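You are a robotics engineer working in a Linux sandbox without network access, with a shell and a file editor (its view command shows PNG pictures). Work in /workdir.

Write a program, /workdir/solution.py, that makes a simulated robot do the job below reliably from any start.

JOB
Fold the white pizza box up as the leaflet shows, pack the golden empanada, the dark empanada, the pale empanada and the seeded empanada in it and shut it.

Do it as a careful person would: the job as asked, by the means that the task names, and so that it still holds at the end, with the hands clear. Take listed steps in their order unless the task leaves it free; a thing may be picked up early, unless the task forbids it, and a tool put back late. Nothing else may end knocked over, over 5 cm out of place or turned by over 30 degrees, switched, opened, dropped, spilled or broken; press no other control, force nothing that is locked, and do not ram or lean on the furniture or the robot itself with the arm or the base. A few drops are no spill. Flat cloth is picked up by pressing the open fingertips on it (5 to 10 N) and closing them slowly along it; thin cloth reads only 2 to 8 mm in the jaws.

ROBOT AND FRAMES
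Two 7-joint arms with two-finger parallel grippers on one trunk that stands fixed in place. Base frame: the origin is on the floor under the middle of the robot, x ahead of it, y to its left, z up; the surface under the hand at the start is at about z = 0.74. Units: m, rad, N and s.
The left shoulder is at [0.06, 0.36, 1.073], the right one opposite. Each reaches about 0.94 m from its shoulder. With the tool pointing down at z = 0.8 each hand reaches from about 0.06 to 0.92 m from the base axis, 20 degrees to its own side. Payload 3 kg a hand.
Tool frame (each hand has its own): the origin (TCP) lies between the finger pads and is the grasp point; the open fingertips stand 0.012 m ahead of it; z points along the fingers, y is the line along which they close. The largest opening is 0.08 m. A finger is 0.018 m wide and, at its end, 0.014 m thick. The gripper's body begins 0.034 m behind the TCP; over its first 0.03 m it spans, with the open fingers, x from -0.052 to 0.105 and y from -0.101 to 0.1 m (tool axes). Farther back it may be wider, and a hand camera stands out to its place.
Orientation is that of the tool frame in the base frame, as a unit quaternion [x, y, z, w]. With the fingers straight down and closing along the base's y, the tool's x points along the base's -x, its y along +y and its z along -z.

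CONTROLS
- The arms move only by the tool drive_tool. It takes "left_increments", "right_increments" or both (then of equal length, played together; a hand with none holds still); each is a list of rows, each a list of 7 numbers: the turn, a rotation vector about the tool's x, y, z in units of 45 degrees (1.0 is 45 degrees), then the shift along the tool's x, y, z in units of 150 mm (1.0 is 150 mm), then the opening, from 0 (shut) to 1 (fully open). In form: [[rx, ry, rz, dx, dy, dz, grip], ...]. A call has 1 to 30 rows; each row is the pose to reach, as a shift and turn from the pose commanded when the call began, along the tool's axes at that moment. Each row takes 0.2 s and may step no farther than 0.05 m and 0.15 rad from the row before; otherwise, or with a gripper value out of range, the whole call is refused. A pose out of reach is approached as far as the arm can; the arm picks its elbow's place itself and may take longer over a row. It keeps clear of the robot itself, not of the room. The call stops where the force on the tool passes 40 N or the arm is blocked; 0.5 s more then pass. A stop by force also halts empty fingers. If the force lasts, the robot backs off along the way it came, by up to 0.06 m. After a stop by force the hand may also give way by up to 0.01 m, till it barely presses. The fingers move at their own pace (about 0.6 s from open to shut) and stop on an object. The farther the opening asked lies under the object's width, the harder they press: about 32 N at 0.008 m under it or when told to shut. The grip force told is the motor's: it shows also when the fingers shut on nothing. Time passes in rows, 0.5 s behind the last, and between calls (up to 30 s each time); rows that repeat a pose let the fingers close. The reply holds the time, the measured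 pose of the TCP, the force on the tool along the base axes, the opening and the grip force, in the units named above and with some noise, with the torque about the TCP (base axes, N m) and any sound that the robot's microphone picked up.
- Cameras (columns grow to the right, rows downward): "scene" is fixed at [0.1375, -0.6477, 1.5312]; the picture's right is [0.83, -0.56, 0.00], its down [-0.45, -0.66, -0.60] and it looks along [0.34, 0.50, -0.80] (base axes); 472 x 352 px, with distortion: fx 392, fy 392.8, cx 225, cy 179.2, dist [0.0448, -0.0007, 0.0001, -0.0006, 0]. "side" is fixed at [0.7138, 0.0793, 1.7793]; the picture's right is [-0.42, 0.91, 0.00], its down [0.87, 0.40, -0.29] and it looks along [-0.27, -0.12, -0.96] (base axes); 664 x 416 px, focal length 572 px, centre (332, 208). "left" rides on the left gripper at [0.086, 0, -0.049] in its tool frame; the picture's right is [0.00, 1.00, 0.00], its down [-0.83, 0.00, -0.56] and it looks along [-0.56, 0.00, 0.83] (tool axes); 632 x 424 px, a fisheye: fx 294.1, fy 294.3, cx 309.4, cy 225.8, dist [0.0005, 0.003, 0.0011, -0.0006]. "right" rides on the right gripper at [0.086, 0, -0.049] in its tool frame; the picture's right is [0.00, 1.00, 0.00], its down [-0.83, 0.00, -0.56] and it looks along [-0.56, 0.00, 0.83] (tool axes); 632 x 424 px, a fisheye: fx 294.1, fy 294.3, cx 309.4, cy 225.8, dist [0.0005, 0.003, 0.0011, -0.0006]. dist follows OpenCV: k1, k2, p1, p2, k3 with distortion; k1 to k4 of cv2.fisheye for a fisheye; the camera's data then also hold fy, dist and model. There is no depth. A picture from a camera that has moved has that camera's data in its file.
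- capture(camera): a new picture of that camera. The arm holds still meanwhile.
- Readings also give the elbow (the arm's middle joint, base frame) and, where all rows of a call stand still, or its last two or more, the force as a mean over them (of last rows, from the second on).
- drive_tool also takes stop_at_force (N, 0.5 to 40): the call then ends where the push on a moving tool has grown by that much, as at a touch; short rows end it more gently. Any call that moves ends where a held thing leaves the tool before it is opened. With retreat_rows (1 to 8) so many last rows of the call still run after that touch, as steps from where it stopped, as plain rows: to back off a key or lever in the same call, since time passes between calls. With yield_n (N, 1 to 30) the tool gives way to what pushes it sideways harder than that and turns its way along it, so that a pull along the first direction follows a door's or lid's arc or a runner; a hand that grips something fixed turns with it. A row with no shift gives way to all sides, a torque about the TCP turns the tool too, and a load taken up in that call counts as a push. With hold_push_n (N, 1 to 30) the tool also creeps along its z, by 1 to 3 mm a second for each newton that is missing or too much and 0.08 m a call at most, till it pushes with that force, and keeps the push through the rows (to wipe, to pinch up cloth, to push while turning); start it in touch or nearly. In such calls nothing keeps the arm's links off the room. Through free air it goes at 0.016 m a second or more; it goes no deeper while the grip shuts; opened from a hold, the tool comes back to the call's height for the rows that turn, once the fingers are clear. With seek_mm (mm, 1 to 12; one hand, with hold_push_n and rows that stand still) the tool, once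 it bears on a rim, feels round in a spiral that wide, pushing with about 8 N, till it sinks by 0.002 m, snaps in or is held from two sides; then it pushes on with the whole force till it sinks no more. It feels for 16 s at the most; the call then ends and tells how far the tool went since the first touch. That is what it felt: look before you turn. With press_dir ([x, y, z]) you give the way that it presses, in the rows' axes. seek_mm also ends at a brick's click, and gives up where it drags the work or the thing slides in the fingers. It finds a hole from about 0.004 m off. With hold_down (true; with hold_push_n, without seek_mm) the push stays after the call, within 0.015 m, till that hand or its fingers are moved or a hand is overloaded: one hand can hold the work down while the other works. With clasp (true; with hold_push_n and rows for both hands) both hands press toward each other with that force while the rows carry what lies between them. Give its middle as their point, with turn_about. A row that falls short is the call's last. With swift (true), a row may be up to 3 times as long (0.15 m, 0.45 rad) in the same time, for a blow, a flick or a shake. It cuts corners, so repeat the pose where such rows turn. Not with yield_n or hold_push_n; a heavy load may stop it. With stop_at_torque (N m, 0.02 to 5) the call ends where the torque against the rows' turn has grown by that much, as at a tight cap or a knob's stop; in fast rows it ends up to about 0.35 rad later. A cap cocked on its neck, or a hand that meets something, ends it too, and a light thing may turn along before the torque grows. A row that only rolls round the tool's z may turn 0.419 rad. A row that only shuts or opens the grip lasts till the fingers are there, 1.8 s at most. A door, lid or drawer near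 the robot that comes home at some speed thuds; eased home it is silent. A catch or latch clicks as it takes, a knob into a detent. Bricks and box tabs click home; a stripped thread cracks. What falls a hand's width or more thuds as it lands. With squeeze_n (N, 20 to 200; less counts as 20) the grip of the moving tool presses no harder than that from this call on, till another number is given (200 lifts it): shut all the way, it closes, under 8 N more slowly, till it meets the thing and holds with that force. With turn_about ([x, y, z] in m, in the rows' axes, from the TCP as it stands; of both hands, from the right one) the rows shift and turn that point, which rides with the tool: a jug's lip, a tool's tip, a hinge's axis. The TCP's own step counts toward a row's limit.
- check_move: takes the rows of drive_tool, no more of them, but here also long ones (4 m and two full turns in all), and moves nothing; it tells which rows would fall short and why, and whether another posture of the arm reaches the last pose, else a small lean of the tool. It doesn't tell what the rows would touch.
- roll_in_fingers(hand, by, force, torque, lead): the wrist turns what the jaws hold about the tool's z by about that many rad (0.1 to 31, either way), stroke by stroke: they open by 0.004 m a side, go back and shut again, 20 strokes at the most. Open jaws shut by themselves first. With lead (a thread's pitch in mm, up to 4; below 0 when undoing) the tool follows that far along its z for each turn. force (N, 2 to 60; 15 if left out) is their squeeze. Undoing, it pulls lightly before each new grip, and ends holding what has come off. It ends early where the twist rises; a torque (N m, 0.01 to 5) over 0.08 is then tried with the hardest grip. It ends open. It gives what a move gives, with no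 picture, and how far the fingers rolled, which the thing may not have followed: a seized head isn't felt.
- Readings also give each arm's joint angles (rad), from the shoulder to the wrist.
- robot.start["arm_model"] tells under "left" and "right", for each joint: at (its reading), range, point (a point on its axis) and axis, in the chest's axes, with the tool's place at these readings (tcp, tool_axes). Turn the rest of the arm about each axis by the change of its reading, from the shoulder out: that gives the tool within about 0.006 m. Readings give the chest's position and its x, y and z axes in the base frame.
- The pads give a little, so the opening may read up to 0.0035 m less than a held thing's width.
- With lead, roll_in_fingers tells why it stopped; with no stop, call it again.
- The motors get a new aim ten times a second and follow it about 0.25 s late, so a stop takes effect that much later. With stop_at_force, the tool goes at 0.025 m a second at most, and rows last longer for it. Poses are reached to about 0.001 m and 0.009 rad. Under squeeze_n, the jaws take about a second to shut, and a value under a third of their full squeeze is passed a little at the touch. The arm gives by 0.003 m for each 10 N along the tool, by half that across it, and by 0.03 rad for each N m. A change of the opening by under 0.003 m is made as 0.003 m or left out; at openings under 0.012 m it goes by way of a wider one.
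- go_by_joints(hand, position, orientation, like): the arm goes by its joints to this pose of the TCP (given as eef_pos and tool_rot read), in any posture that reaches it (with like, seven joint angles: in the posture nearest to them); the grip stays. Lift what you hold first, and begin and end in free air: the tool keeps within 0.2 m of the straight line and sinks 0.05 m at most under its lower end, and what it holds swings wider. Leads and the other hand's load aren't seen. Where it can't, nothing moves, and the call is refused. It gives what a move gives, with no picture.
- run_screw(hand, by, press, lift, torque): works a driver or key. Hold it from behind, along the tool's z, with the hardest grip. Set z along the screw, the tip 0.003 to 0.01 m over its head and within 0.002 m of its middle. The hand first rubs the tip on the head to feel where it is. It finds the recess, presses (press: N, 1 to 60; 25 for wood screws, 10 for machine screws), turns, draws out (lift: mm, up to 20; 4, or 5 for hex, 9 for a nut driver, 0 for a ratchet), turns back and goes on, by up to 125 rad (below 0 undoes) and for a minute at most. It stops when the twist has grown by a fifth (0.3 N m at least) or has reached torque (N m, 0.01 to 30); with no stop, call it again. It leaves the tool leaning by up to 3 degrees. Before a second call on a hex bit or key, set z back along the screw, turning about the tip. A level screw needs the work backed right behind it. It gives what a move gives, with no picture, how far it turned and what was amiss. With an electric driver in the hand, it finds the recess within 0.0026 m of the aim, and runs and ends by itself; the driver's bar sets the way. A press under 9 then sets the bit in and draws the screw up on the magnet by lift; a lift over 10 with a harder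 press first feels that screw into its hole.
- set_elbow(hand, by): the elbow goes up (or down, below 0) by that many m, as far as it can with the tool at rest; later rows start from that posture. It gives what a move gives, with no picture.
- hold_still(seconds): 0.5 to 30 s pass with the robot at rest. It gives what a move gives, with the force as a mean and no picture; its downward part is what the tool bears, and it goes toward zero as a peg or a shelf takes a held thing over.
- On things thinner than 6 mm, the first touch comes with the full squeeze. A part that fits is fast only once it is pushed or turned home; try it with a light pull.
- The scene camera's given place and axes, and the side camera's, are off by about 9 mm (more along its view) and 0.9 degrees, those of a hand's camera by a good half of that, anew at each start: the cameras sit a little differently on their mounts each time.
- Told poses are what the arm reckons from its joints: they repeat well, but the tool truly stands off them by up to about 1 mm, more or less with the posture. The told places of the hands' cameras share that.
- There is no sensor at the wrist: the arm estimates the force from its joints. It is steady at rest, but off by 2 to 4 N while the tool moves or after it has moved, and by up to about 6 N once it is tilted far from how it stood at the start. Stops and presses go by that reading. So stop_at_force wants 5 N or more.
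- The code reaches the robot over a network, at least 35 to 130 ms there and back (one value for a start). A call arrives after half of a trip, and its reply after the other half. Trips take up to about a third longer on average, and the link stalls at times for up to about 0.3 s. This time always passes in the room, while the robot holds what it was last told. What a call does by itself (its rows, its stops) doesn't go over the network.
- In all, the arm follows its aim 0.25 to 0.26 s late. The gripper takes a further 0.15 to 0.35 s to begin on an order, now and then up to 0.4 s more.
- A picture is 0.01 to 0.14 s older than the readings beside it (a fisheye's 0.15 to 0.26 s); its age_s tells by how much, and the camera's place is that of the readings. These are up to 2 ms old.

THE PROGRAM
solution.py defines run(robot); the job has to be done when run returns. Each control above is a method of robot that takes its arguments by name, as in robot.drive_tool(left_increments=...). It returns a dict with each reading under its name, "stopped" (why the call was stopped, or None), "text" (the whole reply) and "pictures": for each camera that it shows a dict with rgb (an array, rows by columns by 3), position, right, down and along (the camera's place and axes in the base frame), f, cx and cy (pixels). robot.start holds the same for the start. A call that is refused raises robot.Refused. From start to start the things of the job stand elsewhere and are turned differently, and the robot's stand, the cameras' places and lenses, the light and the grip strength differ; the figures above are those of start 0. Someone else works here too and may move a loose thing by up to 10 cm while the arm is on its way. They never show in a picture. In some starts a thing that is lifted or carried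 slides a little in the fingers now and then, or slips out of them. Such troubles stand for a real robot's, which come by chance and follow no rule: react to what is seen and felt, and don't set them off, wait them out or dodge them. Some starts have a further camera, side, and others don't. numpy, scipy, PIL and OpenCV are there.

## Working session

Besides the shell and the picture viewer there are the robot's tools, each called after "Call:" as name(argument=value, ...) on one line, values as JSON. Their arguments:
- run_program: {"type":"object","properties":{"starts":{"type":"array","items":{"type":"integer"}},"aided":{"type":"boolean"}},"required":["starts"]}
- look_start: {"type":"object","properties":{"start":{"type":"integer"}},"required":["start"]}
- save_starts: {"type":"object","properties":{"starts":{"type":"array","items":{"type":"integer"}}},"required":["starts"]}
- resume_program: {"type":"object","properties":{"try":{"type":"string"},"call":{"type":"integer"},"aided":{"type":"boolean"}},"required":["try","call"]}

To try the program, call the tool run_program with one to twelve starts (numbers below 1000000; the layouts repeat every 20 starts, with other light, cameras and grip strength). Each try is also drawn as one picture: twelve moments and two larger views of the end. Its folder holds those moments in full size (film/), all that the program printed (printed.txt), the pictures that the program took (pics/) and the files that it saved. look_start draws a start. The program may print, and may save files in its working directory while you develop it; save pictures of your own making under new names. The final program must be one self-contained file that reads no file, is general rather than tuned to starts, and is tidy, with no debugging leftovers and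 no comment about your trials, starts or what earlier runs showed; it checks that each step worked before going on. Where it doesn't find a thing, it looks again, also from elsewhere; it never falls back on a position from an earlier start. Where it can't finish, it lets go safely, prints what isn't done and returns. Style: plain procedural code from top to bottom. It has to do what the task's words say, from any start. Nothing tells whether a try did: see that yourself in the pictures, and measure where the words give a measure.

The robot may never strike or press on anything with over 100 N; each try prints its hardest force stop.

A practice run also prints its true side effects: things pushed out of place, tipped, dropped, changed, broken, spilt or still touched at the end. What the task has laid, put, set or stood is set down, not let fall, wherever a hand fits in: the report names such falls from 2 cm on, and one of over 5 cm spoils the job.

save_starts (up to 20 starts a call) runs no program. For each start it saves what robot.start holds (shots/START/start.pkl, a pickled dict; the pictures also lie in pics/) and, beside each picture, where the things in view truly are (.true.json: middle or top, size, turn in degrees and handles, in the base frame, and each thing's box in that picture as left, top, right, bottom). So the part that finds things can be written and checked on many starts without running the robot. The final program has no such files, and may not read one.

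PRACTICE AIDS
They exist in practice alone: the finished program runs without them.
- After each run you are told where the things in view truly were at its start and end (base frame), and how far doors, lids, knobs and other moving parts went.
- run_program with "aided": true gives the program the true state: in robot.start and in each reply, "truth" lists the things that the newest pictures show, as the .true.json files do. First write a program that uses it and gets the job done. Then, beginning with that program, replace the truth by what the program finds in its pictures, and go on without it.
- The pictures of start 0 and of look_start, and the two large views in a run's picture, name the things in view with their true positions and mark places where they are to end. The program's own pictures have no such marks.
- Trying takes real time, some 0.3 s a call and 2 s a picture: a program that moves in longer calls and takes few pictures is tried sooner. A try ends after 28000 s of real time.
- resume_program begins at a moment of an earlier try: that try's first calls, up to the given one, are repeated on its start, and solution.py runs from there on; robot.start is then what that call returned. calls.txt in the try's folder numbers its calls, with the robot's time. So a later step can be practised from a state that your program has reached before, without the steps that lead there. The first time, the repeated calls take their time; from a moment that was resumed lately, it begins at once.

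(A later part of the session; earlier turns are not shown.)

```bash
cd /workdir && ls && cat build.sh && diff -r src src074; wc -l src/*.py
```

```text
__pycache__
build.sh
ce.py
cf.py
cl.py
dv.py
exp.py
feas.py
jumps.py
kin.py
lay.pkl
lib0.py
lib1.py
mock.py
pics
runs
s1.txt
s2.txt
s3.py
shots
solution.py
src
src071
src072
src074
srch.py
start0
t1.py
t2.py
t3.py
t4.py
t5.py
t6.py
t7.py
t8.py
v
vt.py
#!/bin/bash
# usage: build.sh final | dev [extra files...]   (RESUME=path/state_N.pkl)
cd /workdir/src; cat [a-c]_*.py d_see.py [e-z]_*.py > ../solution.py
if [ "$1" != final ]; then shift; echo "RESUME = '$RESUME'" >> ../solution.py; cat dev_hook.py "$@" >> ../solution.py; fi
cd ..; python3 -m py_compile solution.py; python3 -m pyflakes solution.py 2>/dev/null | grep -v redefinition; wc -l solution.py
diff -r src/dev_g.py src074/dev_g.py
8,12d7
<     def now(name):
<         return named(S.reply.get('truth'))[name + ' empanada']
<     def rel(name):
<         p, M = tool('left'); e = now(name)
<         return np.r_[(np.array(e['centre']) - p) @ M * 1000, e['tilt']]
14,40c9,26
<         if name + ' empanada' not in T: continue
<         wait(0.5); e = now(name); home = np.array([*e['centre'][:2], e['yaw']])
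<         for trial in range(11):
<             e = now(name); place = np.array([*e['centre'][:2], e['yaw']])
<             others = [np.array([*now(o)['centre'][:2], now(o)['yaw']]) for o in KINDS if o != name and o + ' empanada' in T]
<             if e['tilt'] > 5 or clearance(fingertips(0.066), place, others, ground(place)) < 0.003: print('SKIP', k, trial); break
<             place += rng.normal(0, (0.0012, 0.0012, 2.5)); yaw = hand_yaw(place)
<             try:
<                 fly('left', over(place, OVER_BOARD, yaw, 0.066), OVER_BOARD)
<                 e2 = now(name)
<                 if np.linalg.norm(np.array(e2['centre']) - e['centre']) > .003: continue
<                 move('left', over(place, ground(place) + 0.002, yaw), step=0.01)
<                 n = len(CALLS); close_softly()
<                 seq = [c for c in CALLS[n:]]; txt = ''
<                 for c0, c in zip(seq, seq[1:]):
<                     if c['name'] == 'hold_still':
<                         if c0['name'] != 'hold_still': txt += f" | ask{c0['kw']['left_increments'][-1][6] * 80:.2f} {c0['r']['left_width'] * 1000:.1f}/{c0['r']['left_grasp_force']:.1f} {c['r']['left_width'] * 1000:.1f}/"
<                         txt += f"{c['r']['left_grasp_force']:.1f},"
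<                 r0 = rel(name); rise('left', OVER_BOARD); g1 = S.reply['left_grasp_force']
<                 move('left', over(place + (0, -0.12, 0), OVER_BOARD, yaw + 35), over(home, OVER_BOARD, yaw), over(home, OVER_BOARD, yaw))
<                 r1 = rel(name); g2 = S.reply['left_grasp_force']
<                 move('left', over(home, BOARD_TOP + 0.0035, hand_yaw(home)), step=0.01)
<                 grip('left', 0.056)
<                 print('TRIAL', k, trial, txt, f'g {g1:.1f} {g2:.1f} slip', np.round(r1 - r0, 1))
<             except Trouble as t:
<                 print('TROUBLE', k, trial, t); grip('left', 0.06); break
<         rise('left', OVER_BOARD)
---
>         e = T[name + ' empanada']; place = np.array([*e['centre'][:2], e['yaw']])
>         yaw = hand_yaw(place)
>         fly('left', over(place, CARRY, yaw, 0.066), CARRY)
>         move('left', over(place, BOARD_TOP + 0.035, yaw))
>         for trial in range(16):
>             h = (0.014, 0.011, 0.008, 0.005)[trial] if k == 0 and trial < 4 else 0.002
>             drive({'left': [over(place, BOARD_TOP + h, yaw)]}, step=0.004)
>             ws = []
>             for o in (0.0615, 0.058, 0.0547, rng.uniform(0.0502, 0.0518)):
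>                 grip('left', o); ws.append(S.reply['left_width'] * 1000)
>             wait(0.5); ws.append(S.reply['left_width'] * 1000)
>             off = np.array(ws) - ws[-1]; w0 = ws[-1] + np.mean(off - np.round(off))
>             fr = rng.uniform(0.55, 1.0) if h == 0.002 else 0.68
>             stop = drive({'left': [(None, None, (w0 - 3 - fr) / 1000)]}); a = S.reply['left_width'] * 1000, S.reply['left_grasp_force']; wait(0.6)
>             print('TRIAL', k, h * 1000, f"{w0:.2f} {fr:.2f} {a[0]:.1f} {a[1]:.1f} {S.reply['left_width']*1000:.1f} {S.reply['left_grasp_force']:.1f} {(S.reply['left_eef_pos'][2] - TABLE - TIP - BOARD_TOP) * 1000:.1f}", *np.round(ws, 1))
>             grip('left', 0.065)
>             if a[0] < 45 or a[1] > 8: break
>         rise('left', CARRY)
Only in src: dev_r.py
diff -r src/i_pack.py src074/i_pack.py
38c38
< def holds():
---
> def holds(newtons=0.6):
40c40
<     if S.reply['left_grasp_force'] < 0.6:
---
>     if S.reply['left_grasp_force'] < newtons:
42c42
<     return S.reply['left_grasp_force'] >= 0.6
---
>     return S.reply['left_grasp_force'] >= newtons
46c46
<     """Close the left fingers on an empanada with about 2 N, a millimetre tighter at each try.
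---
>     """Close the left fingers on an empanada with about 3 N.
50,52c50,52
<     widest, opening = S.aim['left'][2], 0.0481
<     for _ in range(7):
<         widths, forces = [], []
---
>     widest = S.aim['left'][2]
>     for opening in (0.0472, 0.0462, 0.0452, 0.0442):
>         widths = []
59,62c59,60
<         for _ in range(3):
<             wait(0.5)
<             forces.append(S.reply['left_grasp_force'])
<         if np.mean(forces) > 1.4:
---
>         wait(0.6)
>         if holds(1.1):
64d61
<         opening = S.reply['left_width'] - 0.001
   40 src/a_head.py
  182 src/b_move.py
   79 src/c_model.py
  240 src/d_see.py
   40 src/dev_g.py
   97 src/dev_hook.py
   17 src/dev_r.py
   16 src/dev_survey.py
   14 src/dev_truth.py
    1 src/dev_x.py
   85 src/e_plan.py
  135 src/f_look.py
  281 src/g_fold.py
   93 src/h_lid.py
  217 src/i_pack.py
   69 src/z_run.py
 1606 total
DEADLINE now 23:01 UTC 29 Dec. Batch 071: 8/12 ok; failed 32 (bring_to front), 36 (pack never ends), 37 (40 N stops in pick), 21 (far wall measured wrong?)
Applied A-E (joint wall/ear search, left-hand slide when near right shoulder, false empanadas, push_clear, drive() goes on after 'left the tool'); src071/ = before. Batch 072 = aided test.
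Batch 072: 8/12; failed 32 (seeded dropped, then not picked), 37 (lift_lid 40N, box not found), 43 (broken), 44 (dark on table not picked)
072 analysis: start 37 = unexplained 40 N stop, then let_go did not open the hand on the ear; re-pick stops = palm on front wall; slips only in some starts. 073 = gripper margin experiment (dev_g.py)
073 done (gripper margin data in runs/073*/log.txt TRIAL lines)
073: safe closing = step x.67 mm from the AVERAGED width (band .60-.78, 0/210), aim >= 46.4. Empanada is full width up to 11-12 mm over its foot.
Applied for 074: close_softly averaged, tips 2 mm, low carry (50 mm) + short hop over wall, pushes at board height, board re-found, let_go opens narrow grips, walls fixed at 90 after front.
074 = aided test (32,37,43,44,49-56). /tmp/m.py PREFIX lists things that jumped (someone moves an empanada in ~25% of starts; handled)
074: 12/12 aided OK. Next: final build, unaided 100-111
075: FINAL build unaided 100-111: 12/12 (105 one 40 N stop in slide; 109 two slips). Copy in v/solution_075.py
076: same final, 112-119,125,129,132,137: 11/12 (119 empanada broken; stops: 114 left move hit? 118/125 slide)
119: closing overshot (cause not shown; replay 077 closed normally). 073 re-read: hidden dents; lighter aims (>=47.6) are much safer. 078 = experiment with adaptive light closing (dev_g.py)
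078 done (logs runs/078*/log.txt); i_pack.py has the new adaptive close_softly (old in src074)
```

```bash
cd /workdir && cp v/solution_075.py solution.py && cat src/i_pack.py
```

```text
# ---------------------------------------------------------------- packing

KINDS = ('golden', 'dark', 'pale', 'seeded')
SLOTS = np.array([(-0.045, 0.037, 0), (0.045, 0.037, 180), (-0.045, -0.031, 0), (0.045, -0.031, 180)])
RIM = np.array([(0.0435 * np.cos(a), 0.047 * np.sin(a) - 0.022, 0) for a in np.linspace(0, np.pi, 9)]
               + [(x, -0.022, 0) for x in (-0.022, 0, 0.022)])
FOOTPRINT = np.vstack([RIM, (0, 0, 0), [(x, y, 0) for x in (-0.009, 0.009) for y in (-0.04, 0.04)]])
BOX_CORNER = np.array([0.1015, 0.0916, WALL_TOP])
OVER_WALL = 0.075
OVER_BOARD = 0.05
PALM_OVER_WALL = 0.0095


def kind_of(empanada):
    if not 0.69 < empanada.tint < 0.85:
        return 'pale' if empanada.tint > 0.8 else 'dark'
    return 'seeded' if empanada.specks > 0.027 else 'golden'


def in_box(place):
    """Where a place on the table (x, y, yaw) lies in the box's frame."""
    return np.array([*to_box((*place[:2], TABLE))[:2], place[2] - S.box[2]])


def ground(place):
    """How high what lies at that place rests over the table."""
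    if np.all(np.abs(in_frame(np.array([*place[:2], 0]), S.board))[:2] < BOARD[0, :2]):
        return BOARD_TOP
    return CARD if np.all(np.abs(in_box(place)[:2]) < BOX_CORNER[:2]) else 0


def over(place, height, yaw, opening=None):
    return np.array([place[0], place[1], TABLE + height + TIP]), posture(yaw), opening


def holds():
    """Whether the left fingers press on something; a reading that says no is taken again."""
    if S.reply['left_grasp_force'] < 0.6:
        wait(0.6)
    return S.reply['left_grasp_force'] >= 0.6


def close_softly():
    """Close the left fingers on an empanada with about 2 N, a millimetre tighter at each try.

    They move by whole millimetres, and squeeze on unless that takes them a little past the opening asked. So their
    width is read at several steps on the way, and the last step asked for is a third of a millimetre short."""
    widest, opening = S.aim['left'][2], 0.0481
    for _ in range(7):
        widths, forces = [], []
        for step in np.linspace(widest, opening + 0.004, int((widest - opening) / 0.0035)):
            grip('left', step)
            widths.append(S.reply['left_width'])
        gone = np.array(widths) - widths[-1]
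        width = widths[-1] + np.mean(gone - np.round(gone, 3))
        grip('left', width - round(width - opening, 3) + 0.00033)
        for _ in range(3):
            wait(0.5)
            forces.append(S.reply['left_grasp_force'])
        if np.mean(forces) > 1.4:
            return
        opening = S.reply['left_width'] - 0.001
    raise Trouble('the fingers find no empanada')


def nearest_empanada(view, place, extent):
    found = find_empanadas(view, place, extent, ground(place) + 0.01)
    if not found:
        raise Trouble('the empanada is no longer there')
    return min(found, key=lambda empanada: np.linalg.norm(empanada.place[:2] - place[:2]))


def hand_yaw(place):
    """The left hand's turn along a place's direction, or against it if that suits the wrist better."""
    return min((place[2], place[2] + 180), key=lambda yaw: abs(wrap(yaw - heading(place[:2] - SHOULDER['left']) - 138)))


def fingertips(opening):
    return np.array([(x, s * (opening / 2 + y), 0) for x in (-HALF_FINGER, 0, HALF_FINGER) for y in (0, FINGER) for s in (-1, 1)])


def clearance(points, place, empanadas, height):
    """How far points, given in the frame of a place, stay off these empanadas and off what else stands above that height."""
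    points = points @ turn(Z, place[2]).T + [*place[:2], 0]
    gaps = [beyond_rim(in_frame(points, empanada)) for empanada in empanadas]
    gaps += [(np.abs(in_frame(points, middle)) - corner)[:, :2].max(1)
             for middle, corner in ((S.box, BOX_CORNER), (S.board, BOARD[0])) if corner[2] > height]
    return np.min(gaps)


def lower(place, height, yaw):
    """The fingertips down to that height beside an empanada, the last of the way so slowly that a touch does no harm."""
    move('left', over(place, ground(place) + 0.033, yaw))
    move('left', over(place, height, yaw), step=0.002, stop_at_force=6)


def push_clear(place, others):
    """Push an empanada with the shut fingers to where they can get round it."""
    def plan(way, length):
        forward = np.array([*turn(Z, way)[:2, 0], 0])
        behind = -(RIM @ turn(Z, place[2] - way).T)[:, 0].min() + HALF_FINGER
        start = np.array([*(place - forward * (behind + 0.006))[:2], way])
        pushed = place + forward * length
        end = start + forward * (length + (0.006 if height else 0.012))
        room = min(0.008, clearance(fingertips(0.066), pushed, others, height),
                   *(clearance(fingertips(0), spot, others, BOARD_TOP) for spot in np.linspace(start, end, 4)),
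                   *(clearance(RIM, spot, others, height) + 0.005 for spot in np.linspace(place, pushed, 3)[1:]))
        on_edge = any(ground(pushed + shift) != height for shift in 0.02 * np.array([X, -X, Y, -Y]))
        return room - 0.05 * length - 0.004 * on_edge, start, end, end - forward * 0.005

    height = ground(place)
    options = (plan(way, length) for way in range(0, 360, 10) for length in (0.015, 0.03, 0.045, 0.06, 0.08))
    _, start, *stops = max(options, key=lambda option: option[0])
    yaw = hand_yaw(start)
    fly('left', over(start, OVER_WALL, yaw, 0), OVER_WALL)
    lower(start, BOARD_TOP + 0.0025, yaw)
    for stop in stops:
        move('left', over(stop, BOARD_TOP + 0.0025, yaw), step=0.004)


def pick(place, others):
    """Take the empanada there across its middle, low and softly. Returns the hand's turn against it."""
    yaw = hand_yaw(place)
    view = view_from('left', place[:2] + turn(Z, yaw)[:2, 0] * 0.035, 0.2, yaw, 0)
    place = nearest_empanada(view, place, 0.03).place
    yaw += wrap(2 * (place[2] - yaw)) / 2
    openings = [opening for opening in (0.066, 0.06) if clearance(fingertips(opening), place, others, ground(place)) > 0.004]
    if not openings:
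        push_clear(place, others)
        raise Trouble('the empanada had to be pushed clear first')
    fly('left', over(place, OVER_WALL, yaw, openings[0]), OVER_WALL)
    if np.linalg.norm(nearest_empanada(snap('left'), place, 0.03).place[:2] - place[:2]) > 0.007:
        raise Trouble('the empanada has moved')
    beside_box = np.all(np.abs(in_box(place)[:2]) < BOX_CORNER[:2] + 0.12)
    lower(place, max(ground(place) + 0.002, PALM_OVER_WALL * beside_box), yaw)
    close_softly()
    return wrap(yaw - place[2])


def check_hold():
    if not holds():
        raise Trouble('the empanada has slipped out')


def put(slot, flip):
    """Carry the empanada low to the box, lift it over the front wall and set it down on the floor."""
    gate, place, yaw = to_base((slot[0], -0.16, 0)), to_base((*slot[:2], 0)), S.box[2] + slot[2] + flip
    height = OVER_BOARD if to_box(tool('left')[0])[1] < -0.14 else OVER_WALL
    rise('left', height)
    check_hold()
    fly('left', over(gate, height, yaw), height)
    check_hold()
    move('left', over(gate, OVER_WALL, yaw), *[over(place, OVER_WALL, yaw)] * 2, over(place, OVER_BOARD, yaw))
    check_hold()
    drive({'left': [over(place, PALM_OVER_WALL, yaw)]}, stop_at_force=7)
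    grip('left', 0.056)
    rise('left', OVER_WALL)


def look_into_box(laid):
    """Where empanadas lie in the box, in its frame: those seen, and any that was laid there and does not show."""
    found = find_empanadas(look(None, 'left'), S.box, 0.1, CARD + 0.01)
    seen = [in_box(empanada.place) for empanada in found if ground(empanada.place) == CARD]
    return seen + [place for place in laid if all(np.linalg.norm((place - other)[:2]) > 0.035 for other in seen)]


def room_among(packed):
    """The place for one more empanada and the fingers: the first free slot, moved as far as it takes to clear the others."""
    def cost(place):
        points = FOOTPRINT @ turn(Z, place[2]).T + [*place[:2], 0]
        overlap = sum(np.maximum(-beyond_rim(in_frame(points, other)), 0).sum() for other in packed)
        return 2 * overlap + min(np.linalg.norm(place - slot) + 0.01 * (k // 2) + 0.001 * k for k, slot in enumerate(SLOTS))

    return min((np.array([x, y, yaw]) for x in np.arange(-0.048, 0.049, 0.003) for y in np.arange(-0.033, 0.042, 0.002)
                for yaw in (0, 180)), key=cost)


def find_loose(places):
    """The empanadas outside the box, the clearest first, sought from over these places."""
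    for middle in places:
        view = view_from('left', (min(middle[0], 0.62), min(middle[1], 0.36)), 0.34)
        _, S.board = max((0.5, S.board), find_board(view), key=lambda hit: hit[0])
        found = [empanada for empanada in find_empanadas(view, middle, 0.22, BOARD_TOP + 0.01)
                 if ground(empanada.place) != CARD and empanada.score > 0.63]
        if found:
            return found
    return []


def pack():
    """Lay the empanadas into the box, the back row first, till all four lie there and none outside."""
    park('right', ceiling())
    laid = []
    for _ in range(16):
        packed, board = look_into_box(laid), S.board[:2]
        lacking = len(KINDS) - len(packed)
        elsewhere = [(board + to_base(-Y * 0.1)[:2]) / 2, to_base(-Y * 0.14), board + (0.1, 0.1), board - (0.1, -0.1)]
        loose = find_loose([board] + (elsewhere if lacking > 0 else []))
        if not loose:
            if lacking > 0:
                raise Trouble('an empanada is not to be found')
            park('left', ceiling())
            return
        first = min(loose[:max(lacking, 1)], key=lambda empanada: KINDS.index(kind_of(empanada)))
        try:
            slot = room_among(packed)
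            put(slot, pick(first.place, [empanada.place for empanada in loose if empanada is not first]))
            laid.append(slot)
        except Trouble as trouble:
            print(trouble)
            if 0.03 < S.aim['left'][2] < 0.056:
                if holds():
                    drive({'left': [over(tool('left')[0], PALM_OVER_WALL, heading(tool('left')[1][:, 0]))]}, stop_at_force=6)
                grip('left', 0.058)
    raise Trouble('the empanadas do not get into the box')
```

```bash
cd /workdir && cat src/a_head.py src/b_move.py src/c_model.py src/e_plan.py
```

```text
"""Fold the pizza box as the leaflet shows, pack the four empanadas and shut the lid.

Lengths are in m and angles in degrees. The box frame lies on the table under the middle of the
box's floor: Y runs toward the lid, X toward the side wall that is to face the robot.
"""
import re
from contextlib import suppress
from types import SimpleNamespace

import cv2
import numpy as np
from scipy.optimize import least_squares
from scipy.spatial.transform import Rotation

TABLE = 0.74
CARD = 0.003
WALL_TOP = 0.055
SPRING_BACK = 0.565
X, Y, Z = np.eye(3)
HANDS = ('left', 'right')
SHOULDER = {'left': np.array([0.06, 0.36]), 'right': np.array([0.06, -0.36])}
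PARK = {'left': np.array([0.40, 0.36, 1.04]), 'right': np.array([0.44, -0.55, 1.04])}
RESTING_JOINTS = [0, -0.5, 0, 2.6, 0, 1, 0]
CAMERA = np.array([0.086, 0, -0.049])
TIP = 0.012
FINGER = 0.014
HALF_FINGER = 0.009
OPEN = 0.08
STIFFNESS = 2700
STAND_EDGE = 0.163
LEAFLET_WIDTH = 0.42
LEAFLET_SLOPE = 1.37
BOARD_TOP = 0.014
BOARD = np.array([(x * 0.08, y * 0.13, BOARD_TOP) for x, y in ((1, 1), (-1, 1), (-1, -1), (1, -1))])

S = SimpleNamespace()


class Trouble(Exception):
    """A step did not go as planned."""


# ---------------------------------------------------------------- frames and motion

def turn(axis, degrees):
    return cv2.Rodrigues(np.asarray(axis, float) * np.radians(degrees))[0]


def wrap(degrees):
    return (degrees + 180) % 360 - 180


def heading(vector):
    return np.degrees(np.arctan2(vector[1], vector[0]))


def posture(yaw=0, pitch=0, roll=0):
    """Fingers down, the camera toward yaw; pitch leans the hand toward its camera, roll toward its y."""
    return turn(Z, yaw) @ np.diag([1.0, -1, -1]) @ turn(Y, -pitch) @ turn(X, roll)


def box_axes():
    return turn(Z, S.box[2])


def to_base(point):
    return np.array([S.box[0], S.box[1], TABLE]) + np.asarray(point, float) @ box_axes().T


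def to_box(point):
    return (np.asarray(point, float) - [S.box[0], S.box[1], TABLE]) @ box_axes()


def on_box(point, rotation, contact=(0, 0, TIP), opening=None):
    """The tool pose that brings a point of the tool to a point of the box."""
    rotation = box_axes() @ rotation
    return to_base(point) - rotation @ contact, rotation, opening


def tool(hand):
    return np.array(S.reply[hand + '_eef_pos']), Rotation.from_quat(S.reply[hand + '_tool_rot']).as_matrix()


def tool_point(hand, contact):
    position, rotation = tool(hand)
    return to_box(position + rotation @ contact)


def force(hand):
    return np.array(S.reply[hand + '_ft_force']) @ box_axes()


def wait(seconds):
    S.reply = S.robot.hold_still(seconds=seconds)
    S.clicks += S.reply['text'].count('click')


def fill_in(paths, step):
    """Rows for each hand that run through its poses (position, rotation, opening) in step with the other."""
    rows = {hand: [S.aim[hand]] for hand in paths}
    for poses in zip(*paths.values()):
        legs = {}
        for hand, pose in zip(paths, poses):
            start = rows[hand][-1]
            end = [old if new is None else new for old, new in zip(start, pose)]
            legs[hand] = start, end, Rotation.from_matrix(start[1].T @ end[1]).as_rotvec()
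        count = max(max(np.linalg.norm(end[0] - start[0]) / step, np.linalg.norm(spin) / 0.14)
                    for start, end, spin in legs.values())
        count = max(1, int(np.ceil(count - 1e-6)))
        for hand, (start, end, spin) in legs.items():
            rows[hand] += [(start[0] + (end[0] - start[0]) * share,
                            start[1] @ Rotation.from_rotvec(spin * share).as_matrix(), end[2])
                           for share in np.arange(1, count + 1) / count]
    return {hand: poses[1:] for hand, poses in rows.items()}


def increment(origin, pose):
    spin = Rotation.from_matrix(origin[1].T @ pose[1]).as_rotvec() / np.radians(45)
    shift = (pose[0] - origin[0]) @ origin[1] / 0.15
    return [float(value) for value in (*spin, *shift, np.clip(pose[2] / OPEN, 0, 1))]


def drive(paths, step=0.04, **options):
    """Move the hands through their poses; None in a pose keeps that part. Returns why it stopped, if it did.

    A call also ends where card that lay loose between the pads comes off them; then the move goes on."""
    for _ in range(40):
        rows = fill_in(paths, step)
        S.reply = S.robot.drive_tool(**options, **{
            hand + '_increments': [increment(S.aim[hand], pose) for pose in poses[:30]] for hand, poses in rows.items()})
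        S.clicks += S.reply['text'].count('click')
        stopped = S.reply['stopped']
        for hand, poses in rows.items():
            last, short = poses[:30][-1], stopped or hand + ' hand out of reach' in S.reply['text']
            S.aim[hand] = (*tool(hand), last[2]) if short else last
        loose = re.search(r'row (\d+).*left the tool', stopped or '')
        paths = {hand: poses[int(loose[1]) - 1 if loose else 30:] for hand, poses in rows.items()}
        if stopped and not loose or not any(paths.values()):
            break
    return stopped


def move(hand, *poses, step=0.04, **options):
    stopped = drive({hand: poses}, step, **options)
    if stopped:
        raise Trouble(f'a move of the {hand} hand has {stopped}')


def shifted(hand, offset):
    """The hand's aim, shifted along the box's axes."""
    return S.aim[hand][0] + box_axes() @ offset, None, None


def grip(hand, opening):
    drive({hand: [(None, None, opening)]})


def reach(hand, *poses, step=0.04, **options):
    """A move through free air that has to arrive."""
    goal = fill_in({hand: poses}, 1)[hand][-1]
    for _ in range(3):
        move(hand, *poses, step=step, **options)
        position, rotation = tool(hand)
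        if (np.linalg.norm(position - goal[0]) < 0.0025
                and Rotation.from_matrix(rotation.T @ goal[1]).magnitude() < 0.025):
            return
        wait(0.5)
        S.aim[hand], poses = (*tool(hand), goal[2]), (goal,)
    raise Trouble(f'the {hand} hand does not reach its place')


def wrist_angle(hand, position, rotation):
    """The camera's heading, counted on the side of the wrist's dead zone that the wrist can turn through."""
    side = 1 if hand == 'left' else -1
    radial = heading(position[:2] - SHOULDER[hand])
    return radial + side * ((side * (heading(rotation[:, 0]) - radial) + 42) % 360 - 42)


def rise(hand, height):
    """Straight up, till the fingertips are that high over the table."""
    for _ in range(3):
        position, rotation = tool(hand)
        if np.linalg.norm(S.aim[hand][0] - position) > 0.02:
            S.aim[hand] = position, rotation, S.aim[hand][2]
        top = np.array([*S.aim[hand][0][:2], TABLE + height + TIP])
        if position[2] > top[2] - 0.003 or not drive({hand: [(top, None, None)]}):
            return
    raise Trouble(f'the {hand} hand does not come free')


def fly(hand, pose, height=0.13):
    """Up, across and down to a pose; the wrist turns the way that its range allows."""
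    rise(hand, height)
    start, end = S.aim[hand], np.array([*pose[0][:2], max(pose[0][2], TABLE + height + TIP)])
    first, last = wrist_angle(hand, *start[:2]), wrist_angle(hand, end, pose[1])
    lean = Rotation.from_matrix(start[1].T @ turn(Z, first - last) @ pose[1]).as_rotvec()
    path = [(start[0] + (end - start[0]) * share,
             turn(Z, (last - first) * share) @ start[1] @ Rotation.from_rotvec(lean * share).as_matrix(), pose[2])
            for share in (0.25, 0.5, 0.75, 1, 1)]
    reach(hand, *path, pose)


def park(hand, height=0.13):
    """To the hand's parking place. An elbow that has swung out is raised first, and the joints are unwound there."""
    rise(hand, height)
    way, elbow = tool(hand)[0][:2] - SHOULDER[hand], S.reply[hand + '_elbow'][:2] - SHOULDER[hand]
    if abs(np.linalg.det([way, elbow])) > 0.13 * np.linalg.norm(way):
        S.reply = S.robot.set_elbow(hand=hand, by=0.3)
        S.aim[hand] = (*tool(hand), S.aim[hand][2])
    with suppress(Trouble):
        fly(hand, (PARK[hand], posture(180), None), height)
    with suppress(S.robot.Refused):
        S.reply = S.robot.go_by_joints(hand=hand, position=PARK[hand].tolist(), orientation=[0, 1, 0, 0], like=RESTING_JOINTS)
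        S.aim[hand] = (*(tool(hand) if S.reply['stopped'] else (PARK[hand], posture(180))), S.aim[hand][2])
    if np.linalg.norm(tool(hand)[0] - PARK[hand]) > 0.05:
        raise Trouble(f'the {hand} hand does not get out of the way')


def viewpoint(place, height, yaw=180, pitch=-22):
    """The tool pose that holds the hand's camera that high over a place on the table."""
    rotation = posture(yaw, pitch)
    return np.array([place[0], place[1], TABLE + height]) - rotation @ CAMERA, rotation, OPEN


# ---------------------------------------------------------------- the box's shape

def both_halves(half):
    return half + [(-x, y) for x, y in half[::-1]]


def cut_out():
    """Each panel of the flat blank: what it hangs on, its crease (a point, the way across it), its outline."""
    panels = {
        'floor': (None, (0, 0), (0, 0), both_halves([(0.1015, -0.0916), (0.1015, 0.0916)])),
        'front': ('floor', (0, -0.0916), (0, -1), both_halves([(0.1025, -0.1426), (0.1025, -0.0916)])),
        'top': ('front', (0, -0.1426), (0, -1), both_halves([(0.099, -0.1494), (0.099, -0.1426)])),
        'inner': ('top', (0, -0.1494), (0, -1), both_halves([
            (0.039, -0.1977), (0.039, -0.2003), (0.072, -0.2003), (0.072, -0.1977), (0.0955, -0.1977), (0.0985, -0.1494)])),
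        'back': ('floor', (0, 0.0916), (0, 1), both_halves([(0.101, 0.0916), (0.101, 0.1425)])),
        'lid': ('back', (0, 0.1425), (0, 1), both_halves([(0.097, 0.1425), (0.097, 0.3155)])),
        'flap': ('lid', (0, 0.3155), (0, 1), both_halves([(0.0918, 0.3155), (0.0803, 0.359)]))}
    wall = [(0.1015, -0.088), (0.1523, -0.088), (0.1523, 0.088), (0.1015, 0.088)]
    ear = [(0.1045, 0.088), (0.1503, 0.088), (0.1503, 0.1285), (0.1405, 0.1475), (0.1045, 0.1475)]
    wing = [(0.097, 0.1497), (0.113, 0.156), (0.1255, 0.170), (0.1397, 0.1965), (0.1397, 0.2925), (0.097, 0.3085)]
    for side, s in SIDES.items():
        panels[side + ' wall'] = 'floor', (s * 0.1015, 0), (s, 0), [(s * x, y) for x, y in wall]
        panels[side + ' wing'] = 'lid', (s * 0.097, 0), (s, 0), [(s * x, y) for x, y in wing]
        for end, e in ENDS.items():
            panels[f'{side} {end} ear'] = side + ' wall', (0, e * 0.088), (0, e), [(s * x, e * y) for x, y in ear]
    return {name: SimpleNamespace(parent=parent, crease=np.array([*crease, CARD / 2]), out=np.array([*out, 0.0]),
                                  outline=np.array([(*corner, CARD / 2) for corner in outline]))
            for name, (parent, crease, out, outline) in panels.items()}


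SIDES = {'near': 1, 'far': -1}
ENDS = {'front': -1, 'back': 1}
PANELS = cut_out()
NUMBER = {name: number for number, name in enumerate(PANELS)}


def folded(angles):
    """The turns and the shifts that take the panels from the flat blank to where these crease angles put them."""
    places = {None: (np.eye(3), np.zeros(3))}
    for name, panel in PANELS.items():
        rotation, shift = places[panel.parent]
        bend = turn((panel.out[1], -panel.out[0], 0), angles[name])
        places[name] = rotation @ bend, shift + rotation @ (panel.crease - bend @ panel.crease)
    return [np.array(column[1:]) for column in zip(*places.values())]


def on_panels(places, numbers, points):
    """Where points of the flat blank, each on the panel of that number, lie in the folded box."""
    return np.einsum('nij,nj->ni', places[0][numbers], points) + places[1][numbers]


def sides_of(outline):
    """Start, end and outward direction of each side of an outline, but for the tiny ones."""
    for start, end in zip(outline, np.roll(outline, -1, axis=0)):
        if np.linalg.norm(end - start) > 0.005:
            out = np.cross(end - start, Z) / np.linalg.norm(end - start)
            yield start, end, out * np.sign(out @ (start - outline.mean(0)))


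def edge_pieces():
    """The flat blank's slots, cut edges and creases in short pieces. A crease's piece names two panels."""
    pieces = [(0, 0, np.array([s * x, -0.0841 - e * 0.0026, CARD / 2]), X * 0.007, Y * e)
              for s in (-1, 1) for x in (0.047, 0.065) for e in (-1, 1)]
    for name, panel in PANELS.items():
        hinged = [other for other in PANELS.values() if other.parent == name or other is panel and panel.parent]
        for start, end, out in sides_of(panel.outline):
            along = [other for other in hinged if np.abs((np.array([start, end]) - other.crease) @ other.out).max() < 1e-4]
            if not along or along[0] is panel:
                count = max(1, round(np.linalg.norm(end - start) / 0.018))
                pieces += [(NUMBER[name], NUMBER[panel.parent if along else name], start + (end - start) * (k + 0.5) / count,
                            (end - start) * 0.4 / count, out) for k in range(count)]
    return SimpleNamespace(**dict(zip(('panels', 'beyond', 'middles', 'halves', 'outs'), map(np.array, zip(*pieces)))))


EDGES = edge_pieces()
BOUNDS = np.array([np.resize([(*out, -out @ start) for start, _, out in sides_of(panel.outline)], (10, 4))
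                   for panel in PANELS.values()])


# ---------------------------------------------------------------- where to work

def stage(low, best, high, hands, borne, then=None):
    """Where the arms can do a step (x, y, yaw), how far the hands stick out, and what the table has to bear."""
    return SimpleNamespace(low=np.array(low), best=np.array(best), high=np.array(high), then=then,
                           hands=np.array(hands, float), borne=np.array([(*point, 0) for point in borne]))


STAGES = {
    'near wall': stage((0.40, -0.30, 140), (0.49, -0.20, 152), (0.58, -0.10, 162),
                       [(0.19, 0, 0)], [(0.145, 0), (0.04, 0.12)], 'far wall'),
    'far wall': stage((0.40, -0.30, 140), (0.49, -0.20, 152), (0.58, -0.10, 162),
                      [(-0.19, 0, 0), (-0.275, -0.03, 0.047), (-0.275, 0.03, 0.047)], [(0.08, 0), (0.04, 0.2)]),
    'near ears': stage((0.49, -0.30, 176), (0.52, -0.23, 182), (0.56, -0.12, 190),
                       [(0, -0.24, 0.06)], [(0.1, -0.09), (0.1, 0.09)], 'far ears'),
    'far ears': stage((0.42, -0.29, 170), (0.50, -0.23, 180), (0.54, -0.12, 186),
                      [(x, s * y, 0.062) for x, y in ((-0.213, 0.08), (-0.225, 0.125)) for s in (-1, 1)] + [(0, -0.24, 0.06)],
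                      [(0.1, -0.09), (0.1, 0.09)], 'front'),
    'front': stage((0.42, -0.37, 166), (0.49, -0.27, 180), (0.56, -0.15, 190),
                   [(0, -0.28, 0), (-0.03, -0.34, 0.04), (0.03, -0.34, 0.04)],
                   [(0.07, -0.09), (0.07, 0.09), (0, -0.2)]),
    'near wing': stage((0.48, -0.16, 140), (0.54, -0.07, 154), (0.61, 0.02, 164),
                       [(0.175, 0.215, 0), (0.185, 0.215, 0.03)], [(0.135, 0.215)], 'far wing'),
    'far wing': stage((0.48, -0.16, 140), (0.54, -0.07, 154), (0.61, 0.02, 164),
                      [(-0.175, 0.215, 0), (-0.262, 0.185, 0.047), (-0.262, 0.245, 0.047)], [(0.07, 0.215)]),
    'lid': stage((0.44, -0.17, 178), (0.50, -0.08, 184), (0.56, 0.0, 192),
                 [(0, 0.48, 0), (-0.2, 0.26, 0.07), (0, -0.11, 0)],
                 [(0.1, -0.09), (0.1, 0.09), (0.04, 0.35)])}


def in_frame(points, place):
    return (points - [place[0], place[1], 0]) @ turn(Z, place[2])


def cramp(xs, ys, yaw, points, borne):
    """For each x and y of the box: how far its points lack room, and how far the borne ones lack the table."""
    origins = np.stack(np.meshgrid(xs, ys, [0], indexing='ij'), -1)
    points, borne = origins + points @ turn(Z, yaw).T, origins + borne @ turn(Z, yaw).T
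    u, v, z = np.moveaxis(in_frame(points, S.leaflet), -1, 0)
    leaflet = np.maximum((z - u * LEAFLET_SLOPE) / np.hypot(1, LEAFLET_SLOPE), np.abs(v) - LEAFLET_WIDTH / 2)
    u, v, z = np.moveaxis(in_frame(points, S.board), -1, 0)
    board = np.maximum(np.maximum(np.abs(u) - BOARD[0, 0], np.abs(v) - BOARD[0, 1]), z - 0.035)
    stand = np.maximum(points[..., 0] - STAND_EDGE, z - 0.02)
    return sum(weight * np.maximum(wanted - room.min(-1), 0) for weight, wanted, room in (
        (3, 0.016, leaflet), (2, 0.018, board), (1, 0.008, stand), (1, 0.015, borne[..., 0] - S.table_edge)))


def card_points():
    corners = [(NUMBER[name], corner) for name, panel in PANELS.items() for corner in panel.outline]
    return on_panels(folded(S.angles), *map(np.array, zip(*corners, *zip(EDGES.panels[::2], EDGES.middles[::2]))))


def place_for(name):
    """Where the box should lie for a step, and if it can be for the next one; None if it does as well where it is."""
    def lack(step, xs, ys, yaws):
        return np.dstack([cramp(xs, ys, yaw, np.vstack([card, step.hands]), step.borne) for yaw in yaws])

    step, card = STAGES[name], card_points()
    grid = [np.arange(low, high + 1e-6, pace) for low, high, pace in zip(step.low, step.high, (0.005, 0.01, 2))]
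    places, lacks = np.stack(np.meshgrid(*grid, indexing='ij'), -1), lack(step, *grid)
    cost = 300 * lacks + (((places - step.best) / (step.high - step.low)) ** 2).sum(-1)
    best = np.argmin(cost + 30 * lack(STAGES[step.then], *grid) if step.then else cost)
    here, slack = np.array([*S.box[:2], S.box[2] % 360]), np.array([0.006, 0.01, 2.5])
    if (np.all((here > step.low - slack) & (here < step.high + slack))
            and lack(step, *here[:, None]).item() < lacks.flat[best] + 0.014):
        return None
    return places.reshape(-1, 3)[best]


def way_to(goal):
    """Places from here to the goal that keep the card off the other things."""
    points, borne = card_points(), np.array([(0.0, 0, 0)])
    change = np.array([*(goal - S.box)[:2], wrap(goal[2] - S.box[2])])
    count = int(max(np.linalg.norm(change[:2]) / 0.03, abs(change[2]) / 7.5)) + 1
    detours = np.arange(-0.12, 0.121, 0.004)
    way, last = [S.box.copy()], np.zeros(2)
    for k in range(1, count):
        x, y, yaw = S.box + change * k / count
        cost = cramp(x + detours, y + detours, yaw, points, borne) + 0.5 * (detours[:, None] ** 2 + detours ** 2)
        cost += 1.5 * ((detours[:, None] - last[0]) ** 2 + (detours - last[1]) ** 2)
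        last = detours[list(np.unravel_index(cost.argmin(), cost.shape))]
        way.append(np.array([x + last[0], y + last[1], yaw]))
    return np.array(way + [S.box + change])
```

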